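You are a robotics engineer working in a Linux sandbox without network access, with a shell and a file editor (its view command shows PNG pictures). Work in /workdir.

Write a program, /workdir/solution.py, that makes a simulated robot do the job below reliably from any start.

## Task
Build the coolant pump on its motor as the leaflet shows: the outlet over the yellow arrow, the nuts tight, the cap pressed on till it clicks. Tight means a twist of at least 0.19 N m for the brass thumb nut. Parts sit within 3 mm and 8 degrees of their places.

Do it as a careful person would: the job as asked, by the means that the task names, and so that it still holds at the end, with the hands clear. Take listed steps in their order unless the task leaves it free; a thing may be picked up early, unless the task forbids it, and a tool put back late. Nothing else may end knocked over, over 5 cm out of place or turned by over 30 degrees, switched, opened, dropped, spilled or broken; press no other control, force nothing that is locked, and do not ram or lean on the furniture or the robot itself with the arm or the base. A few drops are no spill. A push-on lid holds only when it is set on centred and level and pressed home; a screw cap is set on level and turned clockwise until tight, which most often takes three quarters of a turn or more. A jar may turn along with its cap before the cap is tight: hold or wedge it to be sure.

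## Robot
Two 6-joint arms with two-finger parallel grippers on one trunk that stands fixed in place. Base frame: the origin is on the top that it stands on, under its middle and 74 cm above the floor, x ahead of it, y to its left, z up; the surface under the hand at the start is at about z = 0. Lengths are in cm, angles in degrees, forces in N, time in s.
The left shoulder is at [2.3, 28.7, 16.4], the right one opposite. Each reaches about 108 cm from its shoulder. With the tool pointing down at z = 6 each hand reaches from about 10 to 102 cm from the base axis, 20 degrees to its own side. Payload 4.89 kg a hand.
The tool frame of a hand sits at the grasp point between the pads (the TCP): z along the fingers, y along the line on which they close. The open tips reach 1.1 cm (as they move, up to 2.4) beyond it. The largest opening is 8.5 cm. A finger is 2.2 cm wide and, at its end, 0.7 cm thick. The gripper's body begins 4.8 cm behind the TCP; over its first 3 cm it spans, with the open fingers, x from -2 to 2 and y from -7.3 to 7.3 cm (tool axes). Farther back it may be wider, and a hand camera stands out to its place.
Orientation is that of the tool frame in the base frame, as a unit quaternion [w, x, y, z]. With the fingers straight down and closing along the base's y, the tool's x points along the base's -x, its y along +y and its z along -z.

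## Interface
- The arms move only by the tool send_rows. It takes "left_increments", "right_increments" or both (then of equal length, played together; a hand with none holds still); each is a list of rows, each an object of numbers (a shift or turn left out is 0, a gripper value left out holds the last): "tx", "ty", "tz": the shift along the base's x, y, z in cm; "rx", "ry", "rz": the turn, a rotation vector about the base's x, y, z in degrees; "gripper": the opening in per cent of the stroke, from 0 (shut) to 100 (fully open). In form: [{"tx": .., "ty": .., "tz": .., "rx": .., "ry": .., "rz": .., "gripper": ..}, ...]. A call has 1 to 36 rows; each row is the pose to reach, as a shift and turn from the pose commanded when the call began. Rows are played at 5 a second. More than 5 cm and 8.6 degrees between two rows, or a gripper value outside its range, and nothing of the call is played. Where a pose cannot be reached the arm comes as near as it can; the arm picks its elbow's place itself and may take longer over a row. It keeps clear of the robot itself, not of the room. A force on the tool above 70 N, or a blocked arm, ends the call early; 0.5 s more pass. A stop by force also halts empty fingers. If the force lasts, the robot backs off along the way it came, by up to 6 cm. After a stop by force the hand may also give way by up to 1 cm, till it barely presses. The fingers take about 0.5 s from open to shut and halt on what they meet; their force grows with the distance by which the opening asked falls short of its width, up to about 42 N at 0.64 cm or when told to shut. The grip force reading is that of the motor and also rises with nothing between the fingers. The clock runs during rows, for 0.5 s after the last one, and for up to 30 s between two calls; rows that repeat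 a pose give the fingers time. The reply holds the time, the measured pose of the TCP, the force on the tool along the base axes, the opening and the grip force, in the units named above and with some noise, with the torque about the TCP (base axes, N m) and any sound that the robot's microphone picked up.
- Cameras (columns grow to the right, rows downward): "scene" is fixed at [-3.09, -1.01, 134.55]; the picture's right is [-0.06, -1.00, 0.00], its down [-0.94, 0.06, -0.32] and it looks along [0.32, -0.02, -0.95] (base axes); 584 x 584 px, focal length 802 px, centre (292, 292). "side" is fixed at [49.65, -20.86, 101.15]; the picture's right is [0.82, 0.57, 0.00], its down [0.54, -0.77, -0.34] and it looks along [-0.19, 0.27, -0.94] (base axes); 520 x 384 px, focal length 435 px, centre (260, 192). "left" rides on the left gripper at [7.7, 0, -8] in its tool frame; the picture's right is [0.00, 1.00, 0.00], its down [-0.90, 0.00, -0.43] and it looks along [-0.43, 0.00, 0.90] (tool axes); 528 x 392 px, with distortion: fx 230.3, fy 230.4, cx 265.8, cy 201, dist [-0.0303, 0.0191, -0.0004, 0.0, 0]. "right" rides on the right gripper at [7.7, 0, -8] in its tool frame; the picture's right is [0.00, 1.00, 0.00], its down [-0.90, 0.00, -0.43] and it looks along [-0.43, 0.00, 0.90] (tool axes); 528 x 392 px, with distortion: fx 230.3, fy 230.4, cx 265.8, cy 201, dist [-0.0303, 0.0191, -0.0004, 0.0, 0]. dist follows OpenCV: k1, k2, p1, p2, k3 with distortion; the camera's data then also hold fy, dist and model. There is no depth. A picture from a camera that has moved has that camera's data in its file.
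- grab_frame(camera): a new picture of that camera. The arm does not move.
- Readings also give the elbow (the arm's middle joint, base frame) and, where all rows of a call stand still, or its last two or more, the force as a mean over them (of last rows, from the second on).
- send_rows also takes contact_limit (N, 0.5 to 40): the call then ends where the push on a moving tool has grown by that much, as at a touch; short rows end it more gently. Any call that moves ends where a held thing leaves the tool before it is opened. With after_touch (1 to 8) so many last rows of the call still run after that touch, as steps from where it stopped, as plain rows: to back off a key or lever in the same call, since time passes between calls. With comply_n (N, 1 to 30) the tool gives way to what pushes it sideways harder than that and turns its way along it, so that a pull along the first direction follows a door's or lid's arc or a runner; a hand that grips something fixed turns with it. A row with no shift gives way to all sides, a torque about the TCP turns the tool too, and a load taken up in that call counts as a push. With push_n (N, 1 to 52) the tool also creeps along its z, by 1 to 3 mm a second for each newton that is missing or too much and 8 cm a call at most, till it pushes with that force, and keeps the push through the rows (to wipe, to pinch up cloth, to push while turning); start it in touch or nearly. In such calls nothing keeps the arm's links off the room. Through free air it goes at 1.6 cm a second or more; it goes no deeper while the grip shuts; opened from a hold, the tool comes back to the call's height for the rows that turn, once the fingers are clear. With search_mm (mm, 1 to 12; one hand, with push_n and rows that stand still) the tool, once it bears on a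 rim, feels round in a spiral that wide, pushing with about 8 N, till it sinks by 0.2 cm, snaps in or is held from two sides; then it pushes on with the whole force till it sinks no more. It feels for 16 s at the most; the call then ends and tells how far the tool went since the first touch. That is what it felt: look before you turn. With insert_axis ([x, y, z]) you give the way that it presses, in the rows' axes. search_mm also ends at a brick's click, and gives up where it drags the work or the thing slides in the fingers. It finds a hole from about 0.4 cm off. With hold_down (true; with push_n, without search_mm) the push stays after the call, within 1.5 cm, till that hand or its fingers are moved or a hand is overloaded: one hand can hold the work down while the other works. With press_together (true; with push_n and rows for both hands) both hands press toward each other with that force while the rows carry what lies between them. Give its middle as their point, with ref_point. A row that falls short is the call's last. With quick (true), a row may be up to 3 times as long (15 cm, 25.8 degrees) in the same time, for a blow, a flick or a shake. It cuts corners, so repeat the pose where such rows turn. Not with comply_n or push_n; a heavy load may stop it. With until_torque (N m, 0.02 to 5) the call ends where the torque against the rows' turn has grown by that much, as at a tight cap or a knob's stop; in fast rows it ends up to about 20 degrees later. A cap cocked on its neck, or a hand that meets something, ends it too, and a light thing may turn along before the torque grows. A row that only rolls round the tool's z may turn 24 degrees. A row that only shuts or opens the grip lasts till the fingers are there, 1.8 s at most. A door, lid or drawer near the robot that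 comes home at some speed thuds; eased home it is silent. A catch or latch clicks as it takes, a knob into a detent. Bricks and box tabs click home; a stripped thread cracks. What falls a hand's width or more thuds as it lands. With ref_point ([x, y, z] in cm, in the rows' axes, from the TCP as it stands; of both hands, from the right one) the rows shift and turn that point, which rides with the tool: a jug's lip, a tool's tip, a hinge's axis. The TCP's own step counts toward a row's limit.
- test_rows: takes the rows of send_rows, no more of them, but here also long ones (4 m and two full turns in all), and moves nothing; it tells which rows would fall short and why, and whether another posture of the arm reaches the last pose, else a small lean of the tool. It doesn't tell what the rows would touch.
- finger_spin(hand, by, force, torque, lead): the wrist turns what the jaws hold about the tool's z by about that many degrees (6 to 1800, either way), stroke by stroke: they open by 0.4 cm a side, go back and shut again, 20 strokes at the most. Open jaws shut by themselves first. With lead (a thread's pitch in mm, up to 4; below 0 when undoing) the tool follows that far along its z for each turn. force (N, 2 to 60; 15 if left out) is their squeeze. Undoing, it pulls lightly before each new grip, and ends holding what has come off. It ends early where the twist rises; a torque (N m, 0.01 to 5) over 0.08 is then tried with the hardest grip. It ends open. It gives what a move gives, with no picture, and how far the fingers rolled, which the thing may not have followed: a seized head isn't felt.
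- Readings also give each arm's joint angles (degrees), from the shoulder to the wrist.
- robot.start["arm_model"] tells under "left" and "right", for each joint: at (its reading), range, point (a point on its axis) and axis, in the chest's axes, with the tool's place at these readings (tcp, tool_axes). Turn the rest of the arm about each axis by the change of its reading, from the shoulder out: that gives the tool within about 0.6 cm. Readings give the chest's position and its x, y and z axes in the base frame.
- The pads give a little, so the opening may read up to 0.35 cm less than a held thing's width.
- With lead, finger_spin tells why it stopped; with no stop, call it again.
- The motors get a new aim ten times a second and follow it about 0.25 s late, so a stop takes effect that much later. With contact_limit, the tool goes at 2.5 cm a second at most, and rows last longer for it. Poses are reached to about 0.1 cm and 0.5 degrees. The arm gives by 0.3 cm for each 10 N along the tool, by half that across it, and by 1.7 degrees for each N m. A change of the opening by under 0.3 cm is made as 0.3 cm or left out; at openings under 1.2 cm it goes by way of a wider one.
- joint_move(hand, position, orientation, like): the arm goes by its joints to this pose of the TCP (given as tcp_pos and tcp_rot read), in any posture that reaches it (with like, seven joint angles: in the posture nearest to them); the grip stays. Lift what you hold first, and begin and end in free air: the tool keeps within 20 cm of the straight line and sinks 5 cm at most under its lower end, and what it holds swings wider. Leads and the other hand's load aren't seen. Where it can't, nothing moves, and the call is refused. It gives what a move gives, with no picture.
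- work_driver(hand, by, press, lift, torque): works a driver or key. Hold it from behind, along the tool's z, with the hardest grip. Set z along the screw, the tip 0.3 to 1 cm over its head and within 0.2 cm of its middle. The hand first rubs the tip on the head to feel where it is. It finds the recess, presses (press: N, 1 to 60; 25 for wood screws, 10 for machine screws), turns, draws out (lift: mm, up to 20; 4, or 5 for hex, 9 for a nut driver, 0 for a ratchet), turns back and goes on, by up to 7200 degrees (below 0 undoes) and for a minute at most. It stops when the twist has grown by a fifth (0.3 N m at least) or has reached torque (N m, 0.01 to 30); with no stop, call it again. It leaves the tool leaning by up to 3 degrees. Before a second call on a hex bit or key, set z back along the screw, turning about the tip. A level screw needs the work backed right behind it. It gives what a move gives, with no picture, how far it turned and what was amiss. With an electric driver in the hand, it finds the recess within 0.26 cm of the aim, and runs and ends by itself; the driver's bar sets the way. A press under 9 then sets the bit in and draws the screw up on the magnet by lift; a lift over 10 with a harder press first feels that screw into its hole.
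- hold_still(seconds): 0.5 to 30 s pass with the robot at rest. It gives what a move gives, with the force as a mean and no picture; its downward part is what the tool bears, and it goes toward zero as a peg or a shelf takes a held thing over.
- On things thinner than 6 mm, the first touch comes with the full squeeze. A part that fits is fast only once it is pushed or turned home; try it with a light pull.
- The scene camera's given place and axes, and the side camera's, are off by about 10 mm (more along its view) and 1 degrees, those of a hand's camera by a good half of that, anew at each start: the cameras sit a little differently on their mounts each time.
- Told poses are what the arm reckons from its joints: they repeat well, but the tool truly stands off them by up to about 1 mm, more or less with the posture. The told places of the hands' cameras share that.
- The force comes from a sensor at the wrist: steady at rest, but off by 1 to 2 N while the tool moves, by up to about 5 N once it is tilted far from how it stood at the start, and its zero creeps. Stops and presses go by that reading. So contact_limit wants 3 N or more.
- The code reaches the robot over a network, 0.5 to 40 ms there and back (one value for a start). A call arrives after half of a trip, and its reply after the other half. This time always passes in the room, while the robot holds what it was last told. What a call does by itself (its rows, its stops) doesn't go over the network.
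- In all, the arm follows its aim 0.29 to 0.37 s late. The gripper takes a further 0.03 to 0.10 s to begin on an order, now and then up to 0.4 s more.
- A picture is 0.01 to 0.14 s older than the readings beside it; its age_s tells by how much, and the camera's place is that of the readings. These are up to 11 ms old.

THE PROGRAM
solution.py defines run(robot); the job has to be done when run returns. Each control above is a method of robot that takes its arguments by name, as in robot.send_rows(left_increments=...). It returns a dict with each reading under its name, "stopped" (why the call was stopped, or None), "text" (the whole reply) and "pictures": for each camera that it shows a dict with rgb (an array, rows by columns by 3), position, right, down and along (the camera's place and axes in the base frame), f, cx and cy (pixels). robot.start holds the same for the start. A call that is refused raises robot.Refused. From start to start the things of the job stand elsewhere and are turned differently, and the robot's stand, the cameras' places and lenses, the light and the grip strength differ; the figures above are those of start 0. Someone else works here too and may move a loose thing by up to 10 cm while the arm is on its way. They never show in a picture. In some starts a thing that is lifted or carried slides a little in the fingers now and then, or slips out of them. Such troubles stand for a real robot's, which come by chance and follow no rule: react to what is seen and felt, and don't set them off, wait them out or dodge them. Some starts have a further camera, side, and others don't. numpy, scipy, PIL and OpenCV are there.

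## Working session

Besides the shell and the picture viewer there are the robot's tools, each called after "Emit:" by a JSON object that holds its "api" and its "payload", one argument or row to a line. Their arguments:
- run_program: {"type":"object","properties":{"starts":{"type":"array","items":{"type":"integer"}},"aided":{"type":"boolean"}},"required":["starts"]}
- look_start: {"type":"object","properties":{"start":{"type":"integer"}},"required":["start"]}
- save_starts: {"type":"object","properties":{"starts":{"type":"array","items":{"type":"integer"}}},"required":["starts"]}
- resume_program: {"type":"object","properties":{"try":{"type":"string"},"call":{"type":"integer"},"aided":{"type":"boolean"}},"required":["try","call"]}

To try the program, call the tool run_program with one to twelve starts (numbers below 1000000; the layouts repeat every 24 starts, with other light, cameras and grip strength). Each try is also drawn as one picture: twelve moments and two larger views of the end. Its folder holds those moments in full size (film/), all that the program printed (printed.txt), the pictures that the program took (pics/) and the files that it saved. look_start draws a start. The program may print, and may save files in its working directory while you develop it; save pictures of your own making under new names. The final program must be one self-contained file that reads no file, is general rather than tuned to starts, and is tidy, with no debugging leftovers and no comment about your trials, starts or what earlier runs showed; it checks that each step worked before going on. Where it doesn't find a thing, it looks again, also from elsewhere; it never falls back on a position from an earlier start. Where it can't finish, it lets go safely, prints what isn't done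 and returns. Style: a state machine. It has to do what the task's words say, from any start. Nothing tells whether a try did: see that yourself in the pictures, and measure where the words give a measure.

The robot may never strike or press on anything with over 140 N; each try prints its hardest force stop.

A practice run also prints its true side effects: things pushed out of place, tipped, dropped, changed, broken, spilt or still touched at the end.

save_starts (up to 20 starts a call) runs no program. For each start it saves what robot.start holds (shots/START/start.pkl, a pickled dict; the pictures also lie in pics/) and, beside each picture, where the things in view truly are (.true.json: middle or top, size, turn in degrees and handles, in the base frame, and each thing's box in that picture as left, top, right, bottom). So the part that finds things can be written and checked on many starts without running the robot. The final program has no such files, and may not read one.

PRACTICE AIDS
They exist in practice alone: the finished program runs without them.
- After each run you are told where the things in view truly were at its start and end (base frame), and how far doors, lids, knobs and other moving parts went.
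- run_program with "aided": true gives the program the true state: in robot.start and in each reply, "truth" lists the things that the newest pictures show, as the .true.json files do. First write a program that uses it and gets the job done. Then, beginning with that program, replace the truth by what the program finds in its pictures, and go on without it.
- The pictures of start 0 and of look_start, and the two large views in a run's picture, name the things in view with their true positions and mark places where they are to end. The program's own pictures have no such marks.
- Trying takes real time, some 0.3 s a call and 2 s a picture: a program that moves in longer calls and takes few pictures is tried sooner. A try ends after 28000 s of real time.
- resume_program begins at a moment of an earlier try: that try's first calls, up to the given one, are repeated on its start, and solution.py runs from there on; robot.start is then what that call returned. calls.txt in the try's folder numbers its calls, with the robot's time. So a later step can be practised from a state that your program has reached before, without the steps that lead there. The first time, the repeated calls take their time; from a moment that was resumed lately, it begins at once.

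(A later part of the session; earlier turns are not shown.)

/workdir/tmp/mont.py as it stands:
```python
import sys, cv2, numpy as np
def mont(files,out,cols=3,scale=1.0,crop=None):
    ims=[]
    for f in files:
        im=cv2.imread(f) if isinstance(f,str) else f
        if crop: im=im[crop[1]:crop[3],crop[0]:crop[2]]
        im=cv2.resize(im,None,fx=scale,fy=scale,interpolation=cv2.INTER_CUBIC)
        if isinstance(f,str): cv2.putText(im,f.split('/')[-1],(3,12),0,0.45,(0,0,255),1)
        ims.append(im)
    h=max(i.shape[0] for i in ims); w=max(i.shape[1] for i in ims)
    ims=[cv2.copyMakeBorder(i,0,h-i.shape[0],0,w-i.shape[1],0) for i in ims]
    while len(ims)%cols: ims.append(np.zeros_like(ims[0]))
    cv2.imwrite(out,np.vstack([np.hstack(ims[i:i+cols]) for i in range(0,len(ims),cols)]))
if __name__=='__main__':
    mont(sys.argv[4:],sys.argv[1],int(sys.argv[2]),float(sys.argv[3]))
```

```bash
cd /workdir; cat src/a_geometry.py src/b_motion.py
```

```text
"""Builds the coolant pump on its motor, in the order of the leaflet.

The hand cameras survey the table and are calibrated on those pictures. Every part is
measured again just before it is gripped, in the fingers, and where it has been put. One hand
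holds the motor while the other tightens the nuts. Lengths are in cm, angles in degrees.
"""
import itertools
from dataclasses import dataclass, field, replace
from functools import cached_property

import cv2
import numpy as np
from scipy import ndimage
from scipy.optimize import least_squares
from scipy.sparse.csgraph import dijkstra
from scipy.spatial import ConvexHull
from scipy.spatial.transform import Rotation


class Setback(Exception):
    """A step did not work; the state machine decides how to go on."""


class Lost(Setback):
    """A part is not where it was taken to be."""


# ---------------------------------------------------------------- geometry

UP = np.array([0., 0., 1.])
norm = np.linalg.norm


def turn(axis, angle):
    return Rotation.from_euler(axis, angle, degrees=True).as_matrix()


def spin(vector):
    return Rotation.from_rotvec(vector, degrees=True).as_matrix()


def between(start, end):
    """Rotation vector that takes one orientation to another."""
    return Rotation.from_matrix(end @ start.T).as_rotvec(degrees=True)


def polar(radius, angle, z=0.):
    return np.array([radius * np.cos(np.radians(angle)), radius * np.sin(np.radians(angle)), z])


def heading(vector):
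    return np.degrees(np.arctan2(vector[1], vector[0]))


def at_height(point, z):
    return np.array([point[0], point[1], z])


def pointing(yaw, pitch=0.):
    """Tool orientation: fingers down, pitched toward yaw, closing across that direction."""
    return turn('z', yaw) @ turn('y', -pitch) @ np.diag([-1., 1., -1.])


def corners(xs, ys, zs):
    return np.array(list(itertools.product(xs, ys, zs)), float)


def drum(centre, radius, low, high):
    return np.array([at_height(centre, z) + polar(radius * 1.02, a)
                     for a in range(0, 360, 24) for z in (low, high)])


class Solid:
    """Convex hull of some points, held as the planes that bound it."""
    BEVELS = np.array([d for d in itertools.product((-1., 0., 1.), repeat=3) if any(d)])

    def __init__(self, points):
        self.points = np.asarray(points, float)
        normals = np.vstack([ConvexHull(self.points).equations[:, :3], self.BEVELS])
        normals = np.unique((normals / norm(normals, axis=1, keepdims=True)).round(4), axis=0)
        self.normals, self.offsets = normals.T, (self.points @ normals.T).max(0)
        self.low, self.high = self.points.min(0), self.points.max(0)

    def distance(self, points):
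        """A lower bound of the distance of each point."""
        result = np.maximum(self.low - points, points - self.high).max(-1)
        near = result < 12
        result[near] = (points[near] @ self.normals - self.offsets).max(-1)
        return result

    def hides(self, points, eye):
        """Which points are inside it or behind it, seen from the eye."""
        start, end = points @ self.normals - self.offsets, eye @ self.normals - self.offsets
        share = start / np.where(start == end, 1e-9, start - end)
        enter = np.where(start > 0, np.where(end > 0, 2., share), 0.).max(-1)
        leave = np.where((end > 0) & (start <= 0), share, 1.).min(-1)
        return enter < leave


# ---------------------------------------------------------------- the robot's shape

STROKE = 8.5
POST = [Solid(drum((0, 0), 5.3, 0, 5.2)),
        Solid(corners((-6, 7.9), (-2.6, 2.6), (7.3, 10.2))),
        Solid(drum((-9, 0), 3.6, 7.3, 11.5)),
        Solid(np.vstack([corners((-3, 2.6), (-2, 2), (5,)), corners((-24, -17), (-2, 2), (110,))]))]


def finger_reach(width):
    """How far the finger tips stand beyond the TCP at an opening."""
    return np.sqrt(5.7 ** 2 - (width / 2 - 0.6) ** 2) - 3.27


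def hand_balls(width):
    """Gripper and camera as balls (x, y, z, radius) in the tool frame."""
    tip, half = finger_reach(width), width / 2
    balls = [(0, 0, -6.8, 2.6), (0, 0, -11, 4.1), (0, 0, -15, 4.1), (0, 0, -19.5, 4.3),
             (8.3, 0, -9.5, 2.1), (-4, 0, -10.5, 2.6)]
    for side in (-1, 1):
        balls += [(x, side * (half + 0.4), tip - back, 0.7) for x in (-0.55, 0.55)
                  for back in (0.65, 2)]
        balls += [(0, side * (half + 1.1), tip - 3.9, 1.5), (0, side * (half + 2.6), tip - 5.6, 1.7),
                  (0, side * (4.9 + 0.1 * width), -7.5, 1.7)]
    return np.array(balls, float)


class Arm:
    """Kinematics of one arm in its elbow-up posture; side is +1 for left, -1 for right."""
    LOW = np.array([-160, -85, 12, -55, 15, -168])
    HIGH = np.array([160, 105, 158, 260, 165, 168])

    def __init__(self, side, base):
        self.side, self.base = side, base

    def chain(self, joints):
        """Link points, TCP and tool axes for rows of joint angles."""
        j1, j2, j3, j4, j5, j6 = np.radians(np.atleast_2d(joints)).T[..., None]
        out = np.hstack([np.cos(j1), -self.side * np.sin(j1), 0 * j1])
        across = self.side * np.cross(out, UP)

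        def slope(angle):
            return np.sin(angle) * out + np.cos(angle) * UP

        bend = j2 + j3 - j4 + np.pi / 2
        shoulder = self.base + 13.8 * across
        elbow = shoulder + 42.5 * slope(j2)
        wrist1 = elbow - 13.1 * across + 39.2 * slope(j2 + j3)
        wrist2 = wrist1 + 12.7 * across
        wrist3 = wrist2 + 10 * slope(bend)
        z = np.cos(j5) * across + np.sin(j5) * slope(bend + np.pi / 2)
        x = -np.cos(j6) * slope(bend) + self.side * np.sin(j6) * np.cross(z, slope(bend))
        links = [(self.base + 0 * out, shoulder + 1.5 * across, 6.2, 3), (shoulder, elbow, 5.6, 9),
                 (elbow + 1.5 * across, elbow - 11 * across, 6., 3),
                 (elbow - 13.1 * across, wrist1, 4.5, 9), (wrist1 - 2 * across, wrist2, 4.5, 4),
                 (wrist2 - 2 * slope(bend), wrist3, 4.4, 3), (wrist3 - 2 * z, wrist3, 4.4, 1)]
        return links, wrist3 + 24.2 * z, np.stack([x, np.cross(z, x), z], -1)

    def pose(self, joints):
        _, pos, rot = self.chain(joints)
        return pos[0], rot[0]

    def solve(self, pos, rot):
        """Joint angles for a pose of the TCP, or None."""
        z = rot[:, 2]
        wrist = pos - 24.2 * z - self.base
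        if norm(wrist[:2]) < 16.5:
            return None
        yaw = np.arctan2(wrist[1], wrist[0]) + self.side * np.arcsin(13.4 / norm(wrist[:2]))
        out = np.array([np.cos(yaw), np.sin(yaw), 0])
        bend = np.arctan2(-z[2], z @ out)
        link = np.sin(bend) * out + np.cos(bend) * UP
        reach, rise = (wrist - 10 * link) @ out, (wrist - 10 * link)[2]
        cosine = (reach ** 2 + rise ** 2 - 42.5 ** 2 - 39.2 ** 2) / (2 * 42.5 * 39.2)
        if abs(cosine) > 1:
            return None
        j3 = np.arccos(cosine)
        j2 = np.arctan2(reach, rise) - np.arctan2(39.2 * np.sin(j3), 42.5 + 39.2 * cosine)
        j5 = np.arccos(np.clip(self.side * np.cross(out, UP) @ z, -1, 1))
        j6 = np.arctan2(self.side * np.cross(link, rot[:, 0]) @ z, -link @ rot[:, 0])
        joints = np.degrees([-self.side * yaw, j2, j3, j2 + j3 - bend + np.pi / 2, j5, j6])
        return joints if np.all((joints >= self.LOW) & (joints <= self.HIGH)) else None

    def balls(self, joints, tool):
        """Centres and radii of the balls that cover the arm, from the shoulder to the tool."""
        links, pos, rot = self.chain(joints)
        centres = [a[:, None] + (b - a)[:, None] * np.linspace(0, 1, n)[:, None]
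                   for a, b, _, n in links]
        centres.append(pos[:, None] + tool[:, :3] @ rot.transpose(0, 2, 1))
        radii = [np.full(n, radius) for _, _, radius, n in links] + [tool[:, 3]]
        return np.concatenate(centres, 1), np.concatenate(radii)


UPPER_ARM, FOREARM, WRIST = slice(0, 12), slice(15, 22), slice(24, None)
HAND = slice(32, None)


def gaps(centres, radii, others, other_radii):
    """Least gap between two sets of balls, for each posture."""
    squares = ((centres ** 2).sum(-1)[..., None] + (others ** 2).sum(-1)[:, None]
               - 2 * centres @ others.transpose(0, 2, 1))
    return (np.sqrt(np.maximum(squares, 0)) - radii[:, None] - other_radii).min((1, 2))


# ---------------------------------------------------------------- motion

class Hand:
    """One arm with its gripper and camera; keeps track of the pose that was commanded."""
    PARKED = np.array([90., -12., 35., 23., 90., 0.])
    KEYS = ('tx', 'ty', 'tz', 'rx', 'ry', 'rz')

    def __init__(self, cell, name, side):
        self.cell, self.name, self.side = cell, name, side
        start = cell.reply
        base = np.add(start['chest position'], start['arm_model'][name]['point'][0])
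        self.arm = Arm(side, base)
        self.column = np.array([[at_height(base, 3), at_height(base, 10)]]), np.array([7.6, 6.4])
        self.aim = self.pose
        self.load = np.zeros((0, 4))
        self.mount = Mount(start['pictures'][name], *self.pose)

    def reading(self, key):
        return np.array(self.cell.reply[f'{self.name}_{key}'], float)

    @property
    def pose(self):
        return self.reading('tcp_pos'), Rotation.from_quat(
            np.roll(self.reading('tcp_rot'), -1)).as_matrix()

    @property
    def joints(self):
        return np.delete(self.reading('joint angles'), 2)

    @property
    def width(self):
        return float(self.reading('gripper_width'))

    @property
    def other(self):
        return next(hand for hand in self.cell.hands if hand is not self)

    def balls(self, joints=None, width=None):
        tool = np.vstack([hand_balls(self.width if width is None else width), self.load])
        return self.arm.balls(self.joints if joints is None else joints, tool)

    def rows(self, poses):
        """Poses as rows, with turns that run on past half a circle."""
        rows, last = [], np.zeros(3)
        for pos, rot in poses:
            twist = between(self.aim[1], rot)
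            other_way = twist * (1 - 360 / max(norm(twist), 1e-9))
            last = min(twist, other_way, key=lambda vector: norm(vector - last))
            rows.append(dict(zip(self.KEYS, np.r_[pos - self.aim[0], last].tolist())))
        return rows

    def send(self, rows, width=None, **options):
        """Plays rows. Returns whether a touch or twist that was asked for ended them."""
        if width is not None:
            rows[0]['gripper'] = float(np.clip(100 * width / STROKE, 0, 100))
        pos, rot = self.aim
        shift, twist = np.reshape([rows[-1].get(key, 0.) for key in self.KEYS], (2, 3))
        reply = self.cell.call('send_rows', **{self.name + '_increments': rows}, **options)
        stopped = reply['stopped'] or ''
        self.aim = pos + shift, spin(twist) @ rot
        if "row's line" in stopped:
            self.aim = pos + shift * ((self.pose[0] - pos) @ shift) / (shift @ shift), self.aim[1]
        elif stopped or 'push_n' in options:
            self.aim = self.pose
        if 'left the tool' in stopped:
            raise Lost('the part left the fingers')
        if stopped and 'asked' not in stopped and 'push_n' not in options:
            raise Setback(stopped)
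        if norm(self.aim[0] - self.pose[0]) > 0.7 or norm(between(self.aim[1], self.pose[1])) > 3:
            self.aim = self.pose
            raise Setback(f'the {self.name} arm fell short')
        return bool(stopped)

    def play(self, poses, width=None):
        """Passes through poses that lie a row apart, in as few calls as may be."""
        while poses:
            turns = [norm(between(self.aim[1], rot)) for _, rot in poses[:36]]
            count = next((i for i, angle in enumerate(turns) if angle > 160), len(turns))
            self.send(self.rows(poses[:count]), width)
            poses, width = poses[count:], None

    def line(self, pos, rot=None, step=4., width=None, **options):
        """Moves the TCP along a straight line."""
        start, axes = self.aim
        twist = between(axes, axes if rot is None else rot)
        count = int(min(36, max(norm(pos - start) / step, norm(twist) / 8) + 1))
        poses = [(start + (pos - start) * t, spin(twist * t) @ axes)
                 for t in np.arange(1, count + 1) / count]
        return self.send(self.rows(poses), width, **options)

    def rise(self, distance, step=3.):
        self.line(self.aim[0] + distance * UP, step=step)

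    def settle(self, pos):
        """Goes to a point in free air and takes out what the arm misses it by."""
        self.line(pos, step=2.)
        for _ in range(2):
            miss = pos - self.pose[0]
            if norm(miss[:2]) < 0.035:
                break
            self.line(self.aim[0] + miss)

    def lower(self, z, limit=6.):
        """Descends gently to a height. Returns whether it touched something."""
        return self.line(at_height(self.aim[0], z), step=0.3, contact_limit=limit)

    def set_width(self, width):
        self.send([{}], width)

    def roll_rows(self, angle, step=23.5, lead=0.):
        """Rows that roll the tool clockwise about its z and follow a thread's lead."""
        axis = self.aim[1][:, 2]
        return [dict(zip(self.KEYS, np.r_[axis * lead * part / 360, axis * part].tolist()))
                for part in np.linspace(0, angle, int(abs(angle) // step) + 2)[1:]]

    def roll_to(self, joint):
        """Rolls the tool until the last joint has this angle."""
        self.send(self.roll_rows(self.side * (self.joints[5] - joint)))

    def sweep(self, path):
        """Poses, a row apart, along a path of joint angles."""
        poses = []
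        for start, end in zip(path, path[1:]):
            for count in itertools.count(int(np.abs(end - start).max() // 10 + 1)):
                _, pos, rot = self.arm.chain(np.linspace(start, end, count + 1))
                turns = Rotation.from_matrix(rot[1:] @ rot[:-1].transpose(0, 2, 1)).magnitude()
                if norm(np.diff(pos, axis=0), axis=1).max() < 4.5 and turns.max() < np.radians(8):
                    break
            poses += zip(pos[1:], rot[1:])
        return poses

    def accepts(self, poses):
        """Whether the robot itself finds these poses in reach, one after the other."""
        picks = np.unique(np.linspace(0, len(poses) - 1, 30).round().astype(int))
        try:
            reply = self.cell.robot.test_rows(
                **{self.name + '_increments': self.rows([poses[i] for i in picks])})
        except self.cell.robot.Refused:
            return True
        return 'fall short' not in reply['text']

    def travel(self, pos, rot, width=None):
        """Goes to a pose by a way that keeps clear of everything that is known."""
        goal = self.arm.solve(pos, rot)
        if goal is None:
            raise Setback(f'the {self.name} hand cannot reach {pos.round()}')
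        widest = max(self.width, width or 0)
        rolled = np.r_[self.joints[:5], np.clip(goal[5] - goal[0] + self.joints[0], -165, 165)]
        if abs(rolled[5] - self.joints[5]) > 50 and self.cell.clearance(
                self, np.linspace(self.joints, rolled, 24)).min() > 2.5:
            self.roll_to(rolled[5])
        for path in itertools.islice(self.cell.routes(self, goal, widest), 5):
            poses = self.sweep(path)[:-1] + [(pos, rot)]
            if self.accepts(poses):
                return self.play(poses, width)
        raise Setback(f'no clear way for the {self.name} hand to {pos.round()}')

    def parked(self):
        """The upright posture, with the shoulder turned away from the table."""
        joints = self.PARKED.copy()
        joints[5] = np.clip(self.joints[5] + joints[0] - self.joints[0], -150, 150)
        return joints

    def park(self):
        if np.abs(self.joints - self.PARKED)[:5].max() > 5:
            self.travel(*self.arm.pose(self.parked()))

    def look(self):
        picture = self.cell.robot.grab_frame(camera=self.name)['pictures'][self.name]
        arms = [hand.balls() for hand in (self, self.other)]
        centres = np.vstack([arms[0][0][0, :HAND.start], arms[1][0][0],
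                             self.column[0][0], self.other.column[0][0]])
        radii = np.r_[arms[0][1][:HAND.start], arms[1][1], self.column[1], self.other.column[1]]
        return View(picture, self.mount, self.pose[0], self.width, (centres, radii))


class Cell:
    """The robot among the things on its table."""

    def __init__(self, robot):
        self.robot, self.reply = robot, robot.start
        self.hands = [Hand(self, 'left', 1), Hand(self, 'right', -1)]
        self.solids = {}
        self.random = np.random.default_rng(0)

    def call(self, control, **arguments):
        self.reply = getattr(self.robot, control)(**arguments)
        return self.reply

    def clearance(self, hand, joints, width=None, ignore=(), other=None):
        """Least gap to anything for each posture; other is the other arm's posture."""
        centres, radii = hand.balls(joints, width)
        wrist, tool = (centres[:, WRIST], radii[WRIST]), (centres[:, HAND], radii[HAND])
        least = [gaps(*wrist, centres[:, UPPER_ARM], radii[UPPER_ARM]) - 0.8,
                 gaps(*tool, centres[:, FOREARM], radii[FOREARM]),
                 gaps(*wrist, *hand.column) - 0.8,
                 gaps(centres, radii, *hand.other.column) - 1,
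                 gaps(centres, radii, *hand.other.balls(other)) - 1]
        if 'table' not in ignore:
            least.append((centres[..., 2] - radii).min(1))
        solids = POST + [solid for key, group in self.solids.items() if key not in ignore
                         for solid in group]
        least += [(solid.distance(centres) - radii).min(1) for solid in solids]
        return np.min(least, 0)

    def routes(self, hand, goal, width):
        """Yields clear paths of joint angles, the roomiest kind first."""
        start = hand.joints
        ends = np.array([start, goal])
        nodes = np.vstack([ends, self.waypoints(hand, start, goal)])
        room = self.clearance(hand, nodes, width)
        weights = np.array([1.2, 1.2, 0.8, 0.3, 0.6, 0.6])

        def needed(joints, margin):
            apart = norm((joints[:, None] - ends)[..., :5], axis=-1)
            return np.minimum(margin, (room[:2] - 0.25 + 0.06 * apart).min(1))

        for margin in (3., 1.5, 0.5, -0.3):
            cost = norm((nodes[:, None] - nodes) * weights, axis=-1) + 5
            tight = room < needed(nodes, margin)
            cost[tight], cost[:, tight] = np.inf, np.inf
            clear = set()
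            for _ in range(150):
                _, before = dijkstra(cost, indices=0, return_predecessors=True)
                if before[1] < 0:
                    break
                order = [1]
                while order[0]:
                    order.insert(0, before[order[0]])
                for a, b in zip(order, order[1:]):
                    if (a, b) not in clear:
                        count = int(np.abs(nodes[a] - nodes[b]).max() / 1.5) + 2
                        joints = np.linspace(nodes[a], nodes[b], count)
                        if (self.clearance(hand, joints, width) < needed(joints, margin)).any():
                            break
                        clear.add((a, b))
                else:
                    yield nodes[order]
                cost[a, b] = np.inf

    def waypoints(self, hand, start, goal):
        """Postures above and behind both ends of a move, and some scattered between them."""
        nodes = []
        for joints, twin in ((start, goal), (goal, start)):
            pos, rot = hand.arm.pose(joints)
            for shift in (5 * UP, 12 * UP, 22 * UP, -8 * rot[:, 2], 10 * UP - 12 * rot[:, 2]):
                raised = hand.arm.solve(pos + shift, rot)
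                if raised is not None:
                    nodes += [raised, np.r_[raised[:5], twin[5]]]
        for _ in range(70):
            joints = start + (goal - start) * self.random.uniform(0, 1, 1)
            stray = self.random.normal([0, -8, -15], [22, 18, 22])
            joints += np.r_[stray, stray[1] + stray[2], 0, self.random.normal(0, 25)]
            if np.all((joints > Arm.LOW) & (joints < Arm.HIGH)):
                nodes.append(joints)
        return np.array(nodes).reshape(-1, 6)
```

```bash
cd /workdir; cat src/c_pictures.py src/d_shapes.py src/e_finding.py
```

```text
# ---------------------------------------------------------------- pictures

COLOURS = {'light': ((-0.07, 0.07), (-0.09, 0.09), (-0.5, 1)),
           'dark': ((-0.12, 0.12), (-0.15, 0.15), (-9, -0.4)),
           'yellow': ((-0.08, 0.25), (0.33, 9), (-0.9, 1)),
           'brass': ((-0.02, 0.19), (0.08, 0.75), (-1.3, 1)),
           'orange': ((0.17, 9), (0.13, 9), (-1.5, 1)),
           'red': ((0.13, 9), (-0.3, 0.2), (-2.5, 0.2)),
           'green': ((-9, -0.17), (0.03, 9), (-2.5, 0.2)),
           'blue': ((-0.35, -0.04), (-0.45, -0.07), (-1.5, -0.1))}


def picture_axes(picture):
    axes = np.array([picture['right'], picture['down'], picture['along']], float).T
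    return Rotation.from_matrix(axes).as_matrix()


class Mount:
    """Where a camera sits on its hand: as told, plus an error that is found from pictures."""

    def __init__(self, picture, tcp, rot):
        self.place = (np.array(picture['position']) - tcp) @ rot
        self.axes = rot.T @ picture_axes(picture)
        self.error = np.zeros(6)
        self.tint = np.zeros(3)


def finger_solids(width):
    """What the fingers hide, in the tool frame."""
    tip, half = finger_reach(width), width / 2
    solids = []
    for side in (-1, 1):
        pad = corners((-1.2, 1.2), (half - 0.05, half + 1.1), (tip - 4, tip + 0.08))
        joint = corners((-1.5, 1.5), (half - 0.2, half + 2.4), (tip - 4.2,))
        link = corners((-2, 2), (half - 0.7, half + 4.4), (tip - 4.6, tip - 6.5))
        root = corners((-2, 2), (0.5, 7.4), (-8,))
        solids += [Solid(points * [1, side, 1])
                   for points in (pad, np.vstack([pad[2::4] - 0.3 * UP, joint]),
                                  np.vstack([link, root]))]
    return solids


class View:
    """A picture of a hand camera, with the pose of the hand that took it."""

    def __init__(self, picture, mount, tcp, width, arms):
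        self.rgb = np.ascontiguousarray(picture['rgb'])
        self.smooth = cv2.GaussianBlur(self.rgb.astype(np.float32), (0, 0), 0.55)
        self.logs = np.log(self.smooth + 4)
        self.mount, self.tcp, self.width, self.arms = mount, tcp, width, arms
        self.rot = picture_axes(picture) @ mount.axes.T
        self.focal = np.array([picture['f'], picture.get('fy', picture['f'])])
        self.centre = np.array([picture['cx'], picture['cy']]) - 0.5
        self.dist = np.array(picture.get('dist', np.zeros(5)), float)
        self.size = np.array(self.rgb.shape[1::-1])
        self.fingers = finger_solids(width)

    @property
    def eye(self):
        return self.tcp + self.rot @ (self.mount.place + self.mount.error[:3])

    @property
    def axes(self):
        return self.rot @ self.mount.axes @ spin(self.mount.error[3:])

    def project(self, points):
        local = (points - self.eye) @ self.axes
        flat = np.clip(local[..., :2] / np.maximum(local[..., 2:], 1e-3), -3, 3)
        k1, k2, p1, p2, k3 = self.dist
        r2 = (flat ** 2).sum(-1, keepdims=True)
        gain = 1 + r2 * (k1 + r2 * (k2 + r2 * k3)) + 2 * (flat @ [p2, p1])[..., None]
        return (flat * gain + r2 * [p2, p1]) * self.focal + self.centre

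    def bearings(self, pixels):
        """Unit rays of pixels in the camera's own frame."""
        flat = ((np.asarray(pixels, float) - self.centre) / self.focal).reshape(-1, 1, 2)
        flat = cv2.undistortPoints(flat, np.eye(3), self.dist).reshape(-1, 2)
        rays = np.c_[flat, np.ones(len(flat))]
        return rays / norm(rays, axis=1, keepdims=True)

    def on_plane(self, pixels, z):
        rays = self.bearings(pixels) @ self.axes.T
        return self.eye + rays * (z - self.eye[2]) / np.minimum(rays[:, 2:], -0.05)

    def inside(self, pixels):
        return np.all((pixels > 3) & (pixels < self.size - 4), -1)

    def table_logs(self):
        """Colour of the table: of the brighter half of what the robot leaves free."""
        logs = self.logs[~self.robot_mask][::7]
        low, high = np.percentile(logs[:, 1], [55, 92])
        return np.median(logs[(logs[:, 1] >= low) & (logs[:, 1] <= high)], 0)

    @cached_property
    def tones(self):
        """Per pixel: redness, yellowness and brightness, as logarithms against the table's."""
        logs = self.logs - np.float32(self.mount.tint + self.table_logs()[1])
        return logs @ np.float32([[1, 0, 0], [-1, 1, 1], [0, -1, 0]])

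    def share(self, colour):
        """Per pixel, from 0 to 1: how well it fits one of the COLOURS."""
        low, high = np.float32(COLOURS[colour]).T
        depth = np.minimum(self.tones - low, high - self.tones) / np.float32([0.07, 0.09, 0.2])
        return np.clip(depth + 0.5, 0, 1).prod(-1)

    @cached_property
    def robot_mask(self):
        """The pixels that show the fingers, the arms or the post."""
        mask = np.zeros(self.rgb.shape[:2], np.uint8)
        outlines = [self.tcp + solid.points @ self.rot.T for solid in self.fingers]
        shell = Solid.BEVELS / norm(Solid.BEVELS, axis=1, keepdims=True)
        outlines += [centre + 1.1 * radius * shell for centre, radius in zip(*self.arms)]
        for points in outlines + [solid.points for solid in POST]:
            self.paint(mask, points)
        return cv2.dilate(mask, np.ones((5, 5), np.uint8)) > 0

    def paint(self, mask, points):
        """Marks the pixels that the convex hull of some points covers."""
        depth = (points - self.eye) @ self.axes[:, 2] - 2
        front, back = depth > 0, depth <= 0
        if front.any():
            share = (depth[front, None] / (depth[front, None] - depth[back]))[..., None]
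            cuts = points[front, None] + share * (points[back] - points[front, None])
            local = (np.vstack([points[front], cuts.reshape(-1, 3)]) - self.eye) @ self.axes
            pixels = local[:, :2] / local[:, 2:] * self.focal + self.centre
            cv2.fillConvexPoly(mask, cv2.convexHull(pixels.round().astype(np.int32)), 1)


def match_features(views):
    """Pairs of rays (view, ray, view, ray) to the same bit of texture."""
    sift = cv2.SIFT_create(900, contrastThreshold=0.012, enable_precise_upscale=True)
    found = []
    for view in views:
        grey = cv2.cvtColor(view.rgb, cv2.COLOR_RGB2GRAY)
        keys, traits = sift.detectAndCompute(grey, (~view.robot_mask).astype(np.uint8))
        found.append((view.bearings([key.pt for key in keys]), traits) if len(keys) > 5 else None)
    pairs = []
    for a, b in itertools.combinations([i for i, item in enumerate(found) if item], 2):
        for best, second in cv2.BFMatcher().knnMatch(found[a][1], found[b][1], 2):
            if best.distance < 0.8 * second.distance:
                pairs.append((a, *found[a][0][best.queryIdx], b, *found[b][0][best.trainIdx]))
    return np.reshape(pairs, (-1, 2, 4))


def triangulate(views, pairs):
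    """Where pairs of rays meet, by how many pixels they miss, and pixels per cm of height."""
    index = pairs[..., 0].astype(int)
    eyes = np.array([view.eye for view in views])[index]
    rays = np.einsum('nkij,nkj->nki', np.array([view.axes for view in views])[index], pairs[..., 1:])
    normal = np.cross(rays[:, 0], rays[:, 1])
    sine = norm(normal, axis=1) + 1e-9
    base = eyes[:, 1] - eyes[:, 0]
    ranges = (np.cross(base[:, None], rays[:, ::-1]) * normal[:, None]).sum(-1) / sine[:, None] ** 2
    scale = views[0].focal[0] / np.clip(norm(ranges, axis=1), 20, 150) * (ranges.min(1) > 10)
    miss = (base * normal).sum(1) / sine * scale + 99 * (scale == 0)
    return (eyes + ranges[..., None] * rays).mean(1), miss, sine * scale


def calibrate(views):
    """Corrects the cameras' mounts so that the views agree. Returns the points seen twice."""
    pairs = match_features(views)
    mounts = list(dict.fromkeys(view.mount for view in views))

    def residuals(errors, chosen):
        for mount, error in zip(mounts, errors.reshape(-1, 6)):
            mount.error = error
        return np.r_[triangulate(views, chosen)[1], errors * np.tile([1, 1, 8, 1, 1, 1], len(mounts))]

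    for gate in (12., 4., 1.5, 1.):
        points, miss, sharpness = triangulate(views, pairs)
        good = pairs[(np.abs(miss) < gate) & (sharpness > 0.4) & (points[:, 2] > -8)]
        errors = np.concatenate([mount.error for mount in mounts])
        residuals(least_squares(residuals, errors, args=(good,), loss='soft_l1',
                                f_scale=gate / 4).x, good)
    for mount in mounts:
        table = np.array([view.table_logs() for view in views if view.mount is mount])
        mount.tint = np.median(table - table[:, 1:2], 0)
    points, miss, sharpness = triangulate(views, pairs)
    return points[(np.abs(miss) < 0.8) & (sharpness > 0.8)]


def find_leaflet(points):
    """Solids for the leaflet, which leans back by 30 degrees, and for the wall behind it."""
    points = points[(points[:, 2] > 2) & (points[:, 2] < 27) & (norm(points, axis=1) < 120)]

    def on_sheet(yaw):
        feet = points @ polar(1, yaw, -np.tan(np.radians(30)))
        close = np.abs(feet[:, None] - feet) < 0.6
        best = close[close.sum(1).argmax()]
        return best.sum(), yaw, np.median(feet[best]), best

    count, yaw, foot, chosen = max(map(on_sheet, range(-90, 91)), key=lambda item: item[0])
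    if count < 30:
        raise Setback('the leaflet was not found')
    left, right = np.percentile(points[chosen] @ polar(1, yaw + 90), [1, 99])
    ends = min(right - 40.5, left - 2.5), max(left + 40.5, right + 2.5)
    frame, back = turn('z', yaw).T, foot + 19.5
    sheet = np.vstack([corners((foot - 0.7, back), ends, (0,)),
                       corners((foot + 14.6, foot + 16.2), ends, (27,))])
    wall = corners((back + 1, back + 40), (-120, 120), (0, 150))
    return Solid(sheet @ frame), Solid(wall @ frame)


# ---------------------------------------------------------------- shapes of the things

def tube(inner, outer, low, high, colour=None, at=(0., 0.)):
    return at_height(at, 0), inner, outer, low, high, colour


def slab(outline, low, high, colour=None, yaw=0.):
    """A convex prism; its outline runs counter-clockwise."""
    return np.array([(x, y, 0.) for x, y in outline]) @ turn('z', yaw).T, low, high, colour


def bar(start, end, half):
    return (start, -half), (end, -half), (end, half), (start, half)


class Shape:
    """Upright tubes and slabs, with the origin at the foot. The first tube is the main one."""

    def __init__(self, tubes, slabs=(), lone=False):
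        self.tubes, self.slabs = list(tubes), list(slabs)
        self.blocks = [Solid(np.vstack([0.98 * outline + 0.02 * outline.mean(0) + z * UP
                                        for z in (low, high - 0.02)]))
                       for outline, low, high, _ in slabs]
        self.hulls = [drum(at, outer, low, high) for at, _, outer, low, high, _ in tubes]
        self.hulls += [block.points for block in self.blocks]
        self.height = max(hull[:, 2].max() for hull in self.hulls)
        self.radius = max(norm(hull[:, :2], axis=1).max() for hull in self.hulls)
        self.round = not slabs and not any(at.any() for at, *_ in tubes)
        rims, feet, swatches = [], [], []
        for at, inner, outer, low, high, colour in tubes:
            rims += self.circle(at, outer, high) + self.circle(at, inner, high)
            feet += self.circle(at, outer, low) + self.circle(at, inner, low)
            for share in (0.3, 0.7) if outer - inner > 1 else (0.5,):
                ring = self.circle(at, inner + share * (outer - inner), high)[::3]
                swatches += [(point, colour, 1) for point, _ in ring if colour]
        for outline, _, high, colour in slabs:
            for a, b in zip(outline, np.roll(outline, -1, 0)):
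                count = int(np.clip(3 * norm(b - a), 3, 20))
                points = a + (b - a) * (np.arange(count)[:, None] + 0.5) / count + high * UP
                rims += [(point, (b - a) / norm(b - a)) for point in points]
                middle = outline.mean(0) + high * UP
                swatches += [(0.6 * point + 0.4 * middle, colour, 1) for point in points if colour]
        self.edges = np.array(rims + feet)
        self.rims = np.array(rims)[~self.hides(np.array(rims)[:, 0], 1e4 * UP)]
        seen = ~self.hides(np.array([point for point, _, _ in swatches]), 1e4 * UP)
        self.swatches = list(itertools.compress(swatches, seen))
        if lone:
            at, _, outer, _, high, colour = tubes[0]
            self.swatches += [(point, colour, -1)
                              for point, _ in self.circle(at, outer + 1.1, high)[::3]]

    @staticmethod
    def circle(at, radius, z):
        count = int(np.clip(26 * radius, 12, 60)) if radius else 0
        return [(at + polar(radius, a, z), polar(1, a + 90))
                for a in np.linspace(0, 360, count, endpoint=False)]

    def hides(self, points, eye):
        """Which points it hides from an eye; all in its own frame."""
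        rays = eye - points
        hidden = np.zeros(len(points), bool)
        climb = np.where(np.abs(rays[:, 2]) < 1e-6, 1e-6, rays[:, 2])
        for at, inner, outer, low, high, _ in self.tubes:
            ends = np.sort([(z - points[:, 2]) / climb for z in (low + 0.02, high - 0.02)], 0)
            first, last = np.maximum(ends[0], 0), np.minimum(ends[1], 1)
            flat, drift = (points - at)[:, :2], rays[:, :2]
            nearest = np.clip(-(flat * drift).sum(1) / ((drift ** 2).sum(1) + 1e-9), first, last)
            least, *outmost = (norm(flat + t[:, None] * drift, axis=1)
                               for t in (nearest, first, last))
            hidden |= (first < last) & (least < outer - 0.02) & (
                np.maximum(*outmost) > (inner + 0.02 if inner else -1))
        for block in self.blocks:
            hidden |= block.hides(points, eye)
        return hidden

    def outline(self, eye):
        """Points and tangents of the edges and flanks that an eye sees."""
        edges = [self.edges]
        for at, _, outer, low, high, _ in self.tubes:
            away = (eye - at)[:2]
            half = np.degrees(np.arccos(min(1., outer / max(norm(away), 1e-6))))
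            heights = np.linspace(low, high, int(min(5 * (high - low), 14)) + 2)[1:-1]
            edges += [[(at + polar(outer, heading(away) + sign * half, z), UP)]
                      for sign in (-1, 1) for z in heights]
        edges = np.vstack(edges)
        return edges[~self.hides(edges[:, 0], eye)].transpose(1, 0, 2)


LUGS = (60, 180, 300)
STUDS = [polar(4.5, angle) for angle in LUGS]
MOTOR = Shape(
    [tube(1.83, 3.1, 11.6, 12.5, 'light'), tube(0, 4.2, 0, 8.8), tube(1.83, 2.9, 8.8, 11.6)]
    + [tube(0, 0.29, 12.5, 17.8, at=stud) for stud in STUDS],
    [slab(bar(2.9, 5.27, 0.77), 11.6, 12.5, 'light', angle) for angle in LUGS]
    + [slab(((4.4, -1.09), (6.04, 0), (4.4, 1.09)), 11.3, 11.48, 'yellow'),
       slab(bar(3, 4.45, 0.52), 11.3, 11.48, 'yellow')])
REAR = Shape([tube(1.46, 2.9, 3, 3.52, 'light'), tube(2.21, 2.4, 3.52, 4.1),
              tube(1.46, 1.71, 0, 3), tube(0.5, 0.78, 0.3, 0.92), tube(0, 1.71, 0, 0.3)])
SPINDLE = Shape([tube(0, 0.4, 0, 5.6, 'light')])
RING = Shape([tube(0.46, 0.92, 0, 0.5, 'dark')], lone=True)
IMPELLER = Shape([tube(0.44, 2.1, 2.05, 2.19, 'green'), tube(0.44, 0.8, 2.19, 3),
                  tube(0.44, 1.32, 0, 2.05)], lone=True)
SEAL = Shape([tube(2.44, 2.83, 0.14, 0.26, 'red')], lone=True)
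FRONT = Shape([tube(0.7, 2.86, 0, 2.6, 'dark'), tube(0.76, 1.07, 2.6, 4.6, 'dark')]
              + [tube(0.34, 0.766, 0, 2.6, 'dark', stud) for stud in STUDS],
              [slab(bar(3.5, 4.8, 0.81), 0.6, 1.5, 'yellow'), slab(bar(4.8, 6.9, 0.7), 0.6, 1.5)])
NUT = Shape([tube(0.3, 1.2, 0.5, 1.5, 'brass'), tube(0.3, 0.7, 0, 0.5)], lone=True)
STRAINER = Shape([tube(0.6, 1.03, 1.28, 2.1, 'brass'), tube(0, 0.62, 0, 2.1)], lone=True)
CAP = Shape([tube(0, 1.37, 0.3, 1.75, 'orange'), tube(1.08, 1.45, 0, 0.3)], lone=True)
BOARD = Shape([tube(0.4, 0.9, 0.45, 2.1, at=(-4, 0)), tube(0.75, 1.1, 0.45, 1.2, at=(-8.3, 0))],
              [slab(bar(-11, 11, 4), 0, 0.45, 'blue')])


@dataclass(eq=False)
class Thing:
    """A shape at a pose."""
    shape: Shape
    pos: np.ndarray
    rot: np.ndarray = field(default_factory=lambda: np.eye(3))

    @property
    def yaw(self):
        return heading(self.rot[:, 0])

    @property
    def tilt(self):
        return np.degrees(np.arccos(np.clip(self.rot[2, 2], -1, 1)))

    def point(self, local):
        return self.pos + local @ self.rot.T

    def local(self, point):
        return (point - self.pos) @ self.rot

    def hides(self, points, eye):
        return self.shape.hides(self.local(points), self.local(eye))

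    def hull(self):
        return self.point(np.vstack(self.shape.hulls))


# ---------------------------------------------------------------- finding and measuring

class Plan:
    """Views laid over each other as seen from above, to search them for upright shapes."""

    def __init__(self, views, low, high, step, screens=()):
        self.views, self.step, self.layers, self.maps = views, step, {}, {}
        self.grid = np.stack(np.meshgrid(*(np.arange(a, b, step) for a, b in zip(low, high)),
                                         [0.], indexing='ij'), -1)[:, :, 0]
        self.free = []
        for view in views:
            mask = view.robot_mask.astype(np.uint8)
            for points in screens:
                view.paint(mask, points)
            self.free.append(np.float32(mask == 0))

    def fuse(self, z, make):
        """Mean over the views of what make(view, warp) gives at a height."""
        if z not in self.layers:
            self.layers[z] = [np.float32(view.project(self.grid + z * UP)) for view in self.views]
        total, count = 0, 0
        for view, free, pixels in zip(self.views, self.free, self.layers[z]):
            def warp(image):
                return cv2.remap(image, pixels, None, cv2.INTER_LINEAR, None, cv2.BORDER_REPLICATE)
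            weight = warp(free) * view.inside(pixels)
            total, count = total + weight * make(view, warp), count + weight
        return total / np.maximum(count, min(1.6, len(self.views)))

    def layer(self, z, colour=None):
        """A colour's share, or the edges' direction as a doubled complex angle."""
        def direction(view, warp):
            dx, dy = np.gradient(cv2.GaussianBlur(warp(view.logs), (0, 0), 0.6), axis=(0, 1))
            parts = np.dstack([(dx * dx - dy * dy).mean(-1), (2 * dx * dy).mean(-1),
                               (dx * dx + dy * dy).mean(-1)])
            parts = cv2.GaussianBlur(parts, (0, 0), 0.7)
            return (parts[..., 0] + 1j * parts[..., 1]) / (parts[..., 2] + 0.022 ** 2)

        key = round(z, 1), colour
        if key not in self.maps:
            layer = self.fuse(key[0], (lambda v, warp: warp(v.share(colour))) if colour else direction)
            self.maps[key] = np.pad(layer, int(14 / self.step))
        return self.maps[key]

    def scores(self, shape, z, yaw, window):
        """For each cell of a window: how well edges and colours fit the shape standing there."""
        rot, pad = turn('z', yaw), int(14 / self.step)

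        def under(point, colour=None):
            i, j = np.rint((rot @ point)[:2] / self.step).astype(int) + pad
            return self.layer(z + point[2], colour)[i:, j:][window]

        edges = sum((under(point) * -complex(*(rot @ way)[:2]).conjugate() ** 2).real
                    for point, way in shape.rims) / len(shape.rims)
        groups = {}
        for point, colour, sign in shape.swatches:
            groups.setdefault((colour, sign), []).append(under(point, colour))
        fits = [np.mean(group, 0) for (_, sign), group in groups.items() if sign > 0]
        halo = sum(np.mean(group, 0) for (_, sign), group in groups.items() if sign < 0)
        return np.sqrt(np.maximum(edges, 0) * np.maximum(np.mean(fits, 0) - halo, 0))

    def search(self, shape, z=0., count=1, taken=()):
        """The best places of a shape, apart from each other and from things already taken."""
        whole = tuple(slice(0, n) for n in self.grid.shape[:2])
        yaws = [0] if shape.round else range(0, 360, 10)
        score = np.max([self.scores(shape, z, yaw, whole) for yaw in yaws], 0)
        for thing in taken:
            score[Solid(thing.hull()).distance(self.grid + (thing.pos[2] + 0.2) * UP) < 0.5] = 0
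        found = []
        for _ in range(count):
            i, j = np.unravel_index(score.argmax(), score.shape)
            window = slice(max(i - 3, 0), i + 4), slice(max(j - 3, 0), j + 4)
            cells = self.grid[window]
            window = tuple(slice(s.start, s.start + n) for s, n in zip(window, cells.shape))
            yaws = [0] if shape.round else range(0, 360, 3)
            near = np.array([self.scores(shape, z, yaw, window) for yaw in yaws])
            k, a, b = np.unravel_index(near.argmax(), near.shape)
            if score[i, j] > 0:
                found.append((near.max(), Thing(shape, cells[a, b] + z * UP, turn('z', yaws[k]))))
            score[norm(self.grid - self.grid[i, j], axis=-1) < 1.7 * shape.radius] = 0
        return found


def trace(thing, view, window, screens):
    """Looks across a thing's outline for edges.

    Gives the points, how each one's move shows across its edge, how many pixels away the edge
    lies, and the edge's strength from 0 to 1.
    """
    eye = view.eye
    points, ways = thing.shape.outline(thing.local(eye))
    points, ways = thing.point(points), ways @ thing.rot.T
    seen = view.inside(view.project(points))
    for screen in screens:
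        seen &= ~screen.hides(points, eye)
    for finger in view.fingers:
        seen &= ~finger.hides((points - view.tcp) @ view.rot, (eye - view.tcp) @ view.rot)
    points, ways = points[seen], ways[seen]
    pixels = view.project(points)
    slopes = (view.project(points[:, None] + 0.01 * np.eye(3)) - pixels[:, None]) / 0.01
    along = np.einsum('ni,nij->nj', ways, slopes)
    along /= norm(along, axis=1, keepdims=True) + 1e-9
    across = along[:, ::-1] * [-1, 1]
    steps = np.arange(-window - 0.75, window + 0.76, 0.25)
    probes = (pixels[:, None, None] + across[:, None, None] * steps[:, None, None]
              + along[:, None, None] * np.array([[-1], [0], [1]]))
    profile = np.stack([ndimage.map_coordinates(view.smooth[..., c], probes.T[::-1], order=1,
                                                mode='nearest').T.mean(-1) for c in range(3)], -1)
    rise = norm(profile[:, 4:] - profile[:, :-4], axis=-1)
    before, peak, after, steps = rise[:, :-2], rise[:, 1:-1], rise[:, 2:], steps[3:-3]
    merit = ((peak >= before) & (peak > after)) * peak * np.exp(-(steps / window) ** 2)
    best = np.arange(len(points)), merit.argmax(1)
    offset = steps[best[1]] + 0.125 * np.clip(
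        (before - after)[best] / np.minimum((before - 2 * peak + after)[best], -1e-6), -1, 1)
    strength = np.clip((peak[best] - 4) / 12, 0, 1) * (merit[best] > 0)
    return points, np.einsum('nij,nj->ni', slopes, across), offset, strength


SLIDING = np.array([1, 1, 0, 0, 0, 10.])


def fit(things, views, freedom=SLIDING, windows=(3, 2, 1.5, 1.25), screens=(), mount_freedom=None):
    """Moves things until their outlines lie on the edges in the views.

    freedom tells how far each may be off along and about its own axes; with mount_freedom the
    cameras are corrected too. Returns, per thing, the share of its outline that was confirmed.
    """
    mounts = list(dict.fromkeys(view.mount for view in views)) if mount_freedom is not None else []
    spread = np.concatenate([freedom * [1, 1, 1, 1, 1, not thing.shape.round] for thing in things]
                            + [mount_freedom] * len(mounts))
    moved = np.zeros(len(spread))
    for window in windows:
        blocks, offsets, strengths, owners = [], [], [], []
        for (k, thing), view in itertools.product(enumerate(things), views):
            points, slopes, offset, strength = trace(
                thing, view, window, [other for other in screens if other is not thing])
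            block = np.zeros((len(points), len(things) + len(mounts), 6))
            block[:, k] = np.c_[slopes @ thing.rot,
                                np.radians(np.cross(points - thing.pos, slopes)) @ thing.rot]
            if mounts:
                block[:, len(things) + mounts.index(view.mount)] = -np.c_[
                    slopes @ view.rot, np.radians(np.cross(points - view.eye, slopes)) @ view.axes]
            blocks.append(block.reshape(len(points), len(spread)) * spread)
            offsets.append(offset)
            strengths.append(strength)
            owners.append(np.full(len(points), k))
        rows, offsets, strengths, owners = map(np.concatenate, (blocks, offsets, strengths, owners))
        step, miss = np.zeros(len(spread)), offsets
        for scale in (window, window / 2, 0.5, 0.4):
            weighted = rows.T * strengths / (1 + (miss / scale) ** 2)
            step = np.linalg.solve(weighted @ rows + np.eye(len(spread)), weighted @ offsets - moved)
            miss = offsets - rows @ step
        moved += step
        changes = (step * spread).reshape(-1, 6)
        for thing, change in zip(things, changes):
            thing.pos, thing.rot = thing.point(change[:3]), thing.rot @ spin(change[3:])
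        for mount, change in zip(mounts, changes[len(things):]):
            mount.error = mount.error + change
    confirmed = strengths * (np.abs(miss) < 0.6)
    return [confirmed[owners == k].sum() / max((owners == k).sum(), 25) for k in range(len(things))]
```

```bash
cd /workdir; cat solution.py; echo ------; cat dev/offline.py; echo -----; cat dev/layouts.py; echo ------; cat tmp/a.py; ls shots | head -30; ls runs/023_start0
```

```text
import sys,pickle,time; sys.path.insert(0,'/workdir/dev')
from pump import *
def run(robot):
    t0=time.time()
    cell=Cell(robot); D=[]
    for hand in cell.hands:
        hand.line(at_height(hand.aim[0],max(hand.aim[0][2],40)))
    cell.solids['unknown']=[Solid(corners((35,95),(-40,50),(0,27)))]
    cell.hands[1].park()
    for hand in cell.hands:
        s=hand.side
        for x,y,yaw in((42,9,0),(42,9,65),(28,14,115),(28,14,-70),(14,13,-165)):
            hand.travel(np.array([x,s*y,40.]),pointing(s*yaw))
            r=robot.grab_frame(camera=hand.name)
            D.append(dict(hand=hand.name,picture=r['pictures'][hand.name],reply={k:v for k,v in cell.reply.items() if k not in('pictures','truth')},truth=r.get('truth')))

        if s>0: hand.park()
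    pickle.dump(dict(start=robot.start,shots=D),open('survey.pkl','wb'))
------
import sys,pickle,glob,time; sys.path[:0]=['/workdir/dev','/workdir/tmp']
from pump import *
from layouts import layout
from mont import mont
np.set_printoptions(suppress=True,precision=3,linewidth=170)
class Fake:
    Refused=RuntimeError
    def __init__(s,start): s.start=start
    def grab_frame(s,camera): return dict(pictures={camera:s.pic})
def load(path):
    D=pickle.load(open(path,'rb')); r=Fake(D['start']); cell=Cell(r); V=[]
    for d in D['shots']:
        cell.reply=d['reply']; r.pic=d['picture']
        V.append(next(h for h in cell.hands if h.name==d['hand']).look())
    return cell,V
def surveys(pat='0*'):
    for f in sorted(glob.glob(f'/workdir/runs/{pat}/survey.pkl')): yield int(f.split('start')[1].split('/')[0]),f
def bgr(v): return np.ascontiguousarray(v.rgb[:,:,::-1])
-----
import json,glob,numpy as np
SHORT={'pump motor':'motor','white rear casing':'rear','ceramic spindle':'spindle','carbon thrust ring':'ring','green impeller':'impeller','red casing seal':'seal','black front casing':'front','brass inlet strainer':'strainer','brass thumb nut':'nut','orange inlet cap':'cap','pump leaflet':'leaflet','pump parts board':'board'}
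def layout(s):
    T={}
    for f in glob.glob(f'/workdir/shots/{s%24}/pics/*.true.json'):
        for t in json.load(open(f))['things']: T[(t['name'],tuple(t['centre']))]=t
    L=[(SHORT[t['name']],t['centre'][0],t['centre'][1],t['yaw']) for t in T.values()]
    if not any(l[0]=='board' for l in L):
        _,x,y,a=[l for l in L if l[0]=='seal'][0]; L.append(('board',round(x-7*np.cos(np.radians(a)),1),round(y-7*np.sin(np.radians(a)),1),a))
    return sorted(L)
if __name__=='__main__':
    for s in range(24):
        print(s,' '.join(f"{n[:4]}({x:.0f},{y:.0f}"+(f",{a:.0f})" if n in('motor','board','leaflet','front') else ')') for n,x,y,a in layout(s) if n not in('ring','seal','spindle')))
------
exec(open('/workdir/dev/offline.py').read())
def truth(s,n):
    o=[]
    for m,x,y,a in layout(s):
        if m==n:
            p=np.array([x,y,0.])
            if n=='motor': p=p-turn('z',a)@[-.65,.55,0]; a+=30
            if n=='front': p=p-turn('z',a)@[1.1,.55,0]; a+=30
            o.append((p,a))
    return o
for s,f in surveys(sys.argv[1]):
    t=time.time(); cell,V=load(f); P=calibrate(V); sheet,wall=find_leaflet(P); t1=time.time()-t
    _,x,y,a=[l for l in layout(s) if l[0]=='leaflet'][0]; Q=(sheet.points-[x,y,0])@turn('z',a)
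    print(s,'leaflet',Q.min(0).round(1),Q.max(0).round(1))
    plan=Plan(V,(-14,-62),(74,62),0.25,[sheet.points]); taken=[]
    for n,sh,c in(('motor',MOTOR,2),('board',BOARD,2),('front',FRONT,2),('impeller',IMPELLER,2),('cap',CAP,2),('rear',REAR,2),('nut',NUT,5),('strainer',STRAINER,5)):
        t=time.time(); F=plan.search(sh,0,c,taken); T=truth(s,n); o=[]
        for sc,th in F:
            p,a=min(T,key=lambda t:norm(t[0]-th.pos)); o.append(f'{sc:.2f}@{norm(p-th.pos):.1f}'+('' if sh.round else f'/{(th.yaw-a+180)%360-180:.0f}'))
        print('   ',n,*o,f'({time.time()-t:.1f}s)',end='')
        if n not in('nut','strainer'): taken.append(F[0][1])
        if n=='motor': plan=Plan(V,(-14,-62),(74,62),0.25,[sheet.points,F[0][1].hull()])
    print()
0
1
10
11
12
13
14
15
16
17
18
19
2
20
21
22
23
3
4
5
6
7
8
9
calls.txt
film
film.png
pics
printed.txt
solution.py
survey.pkl
```

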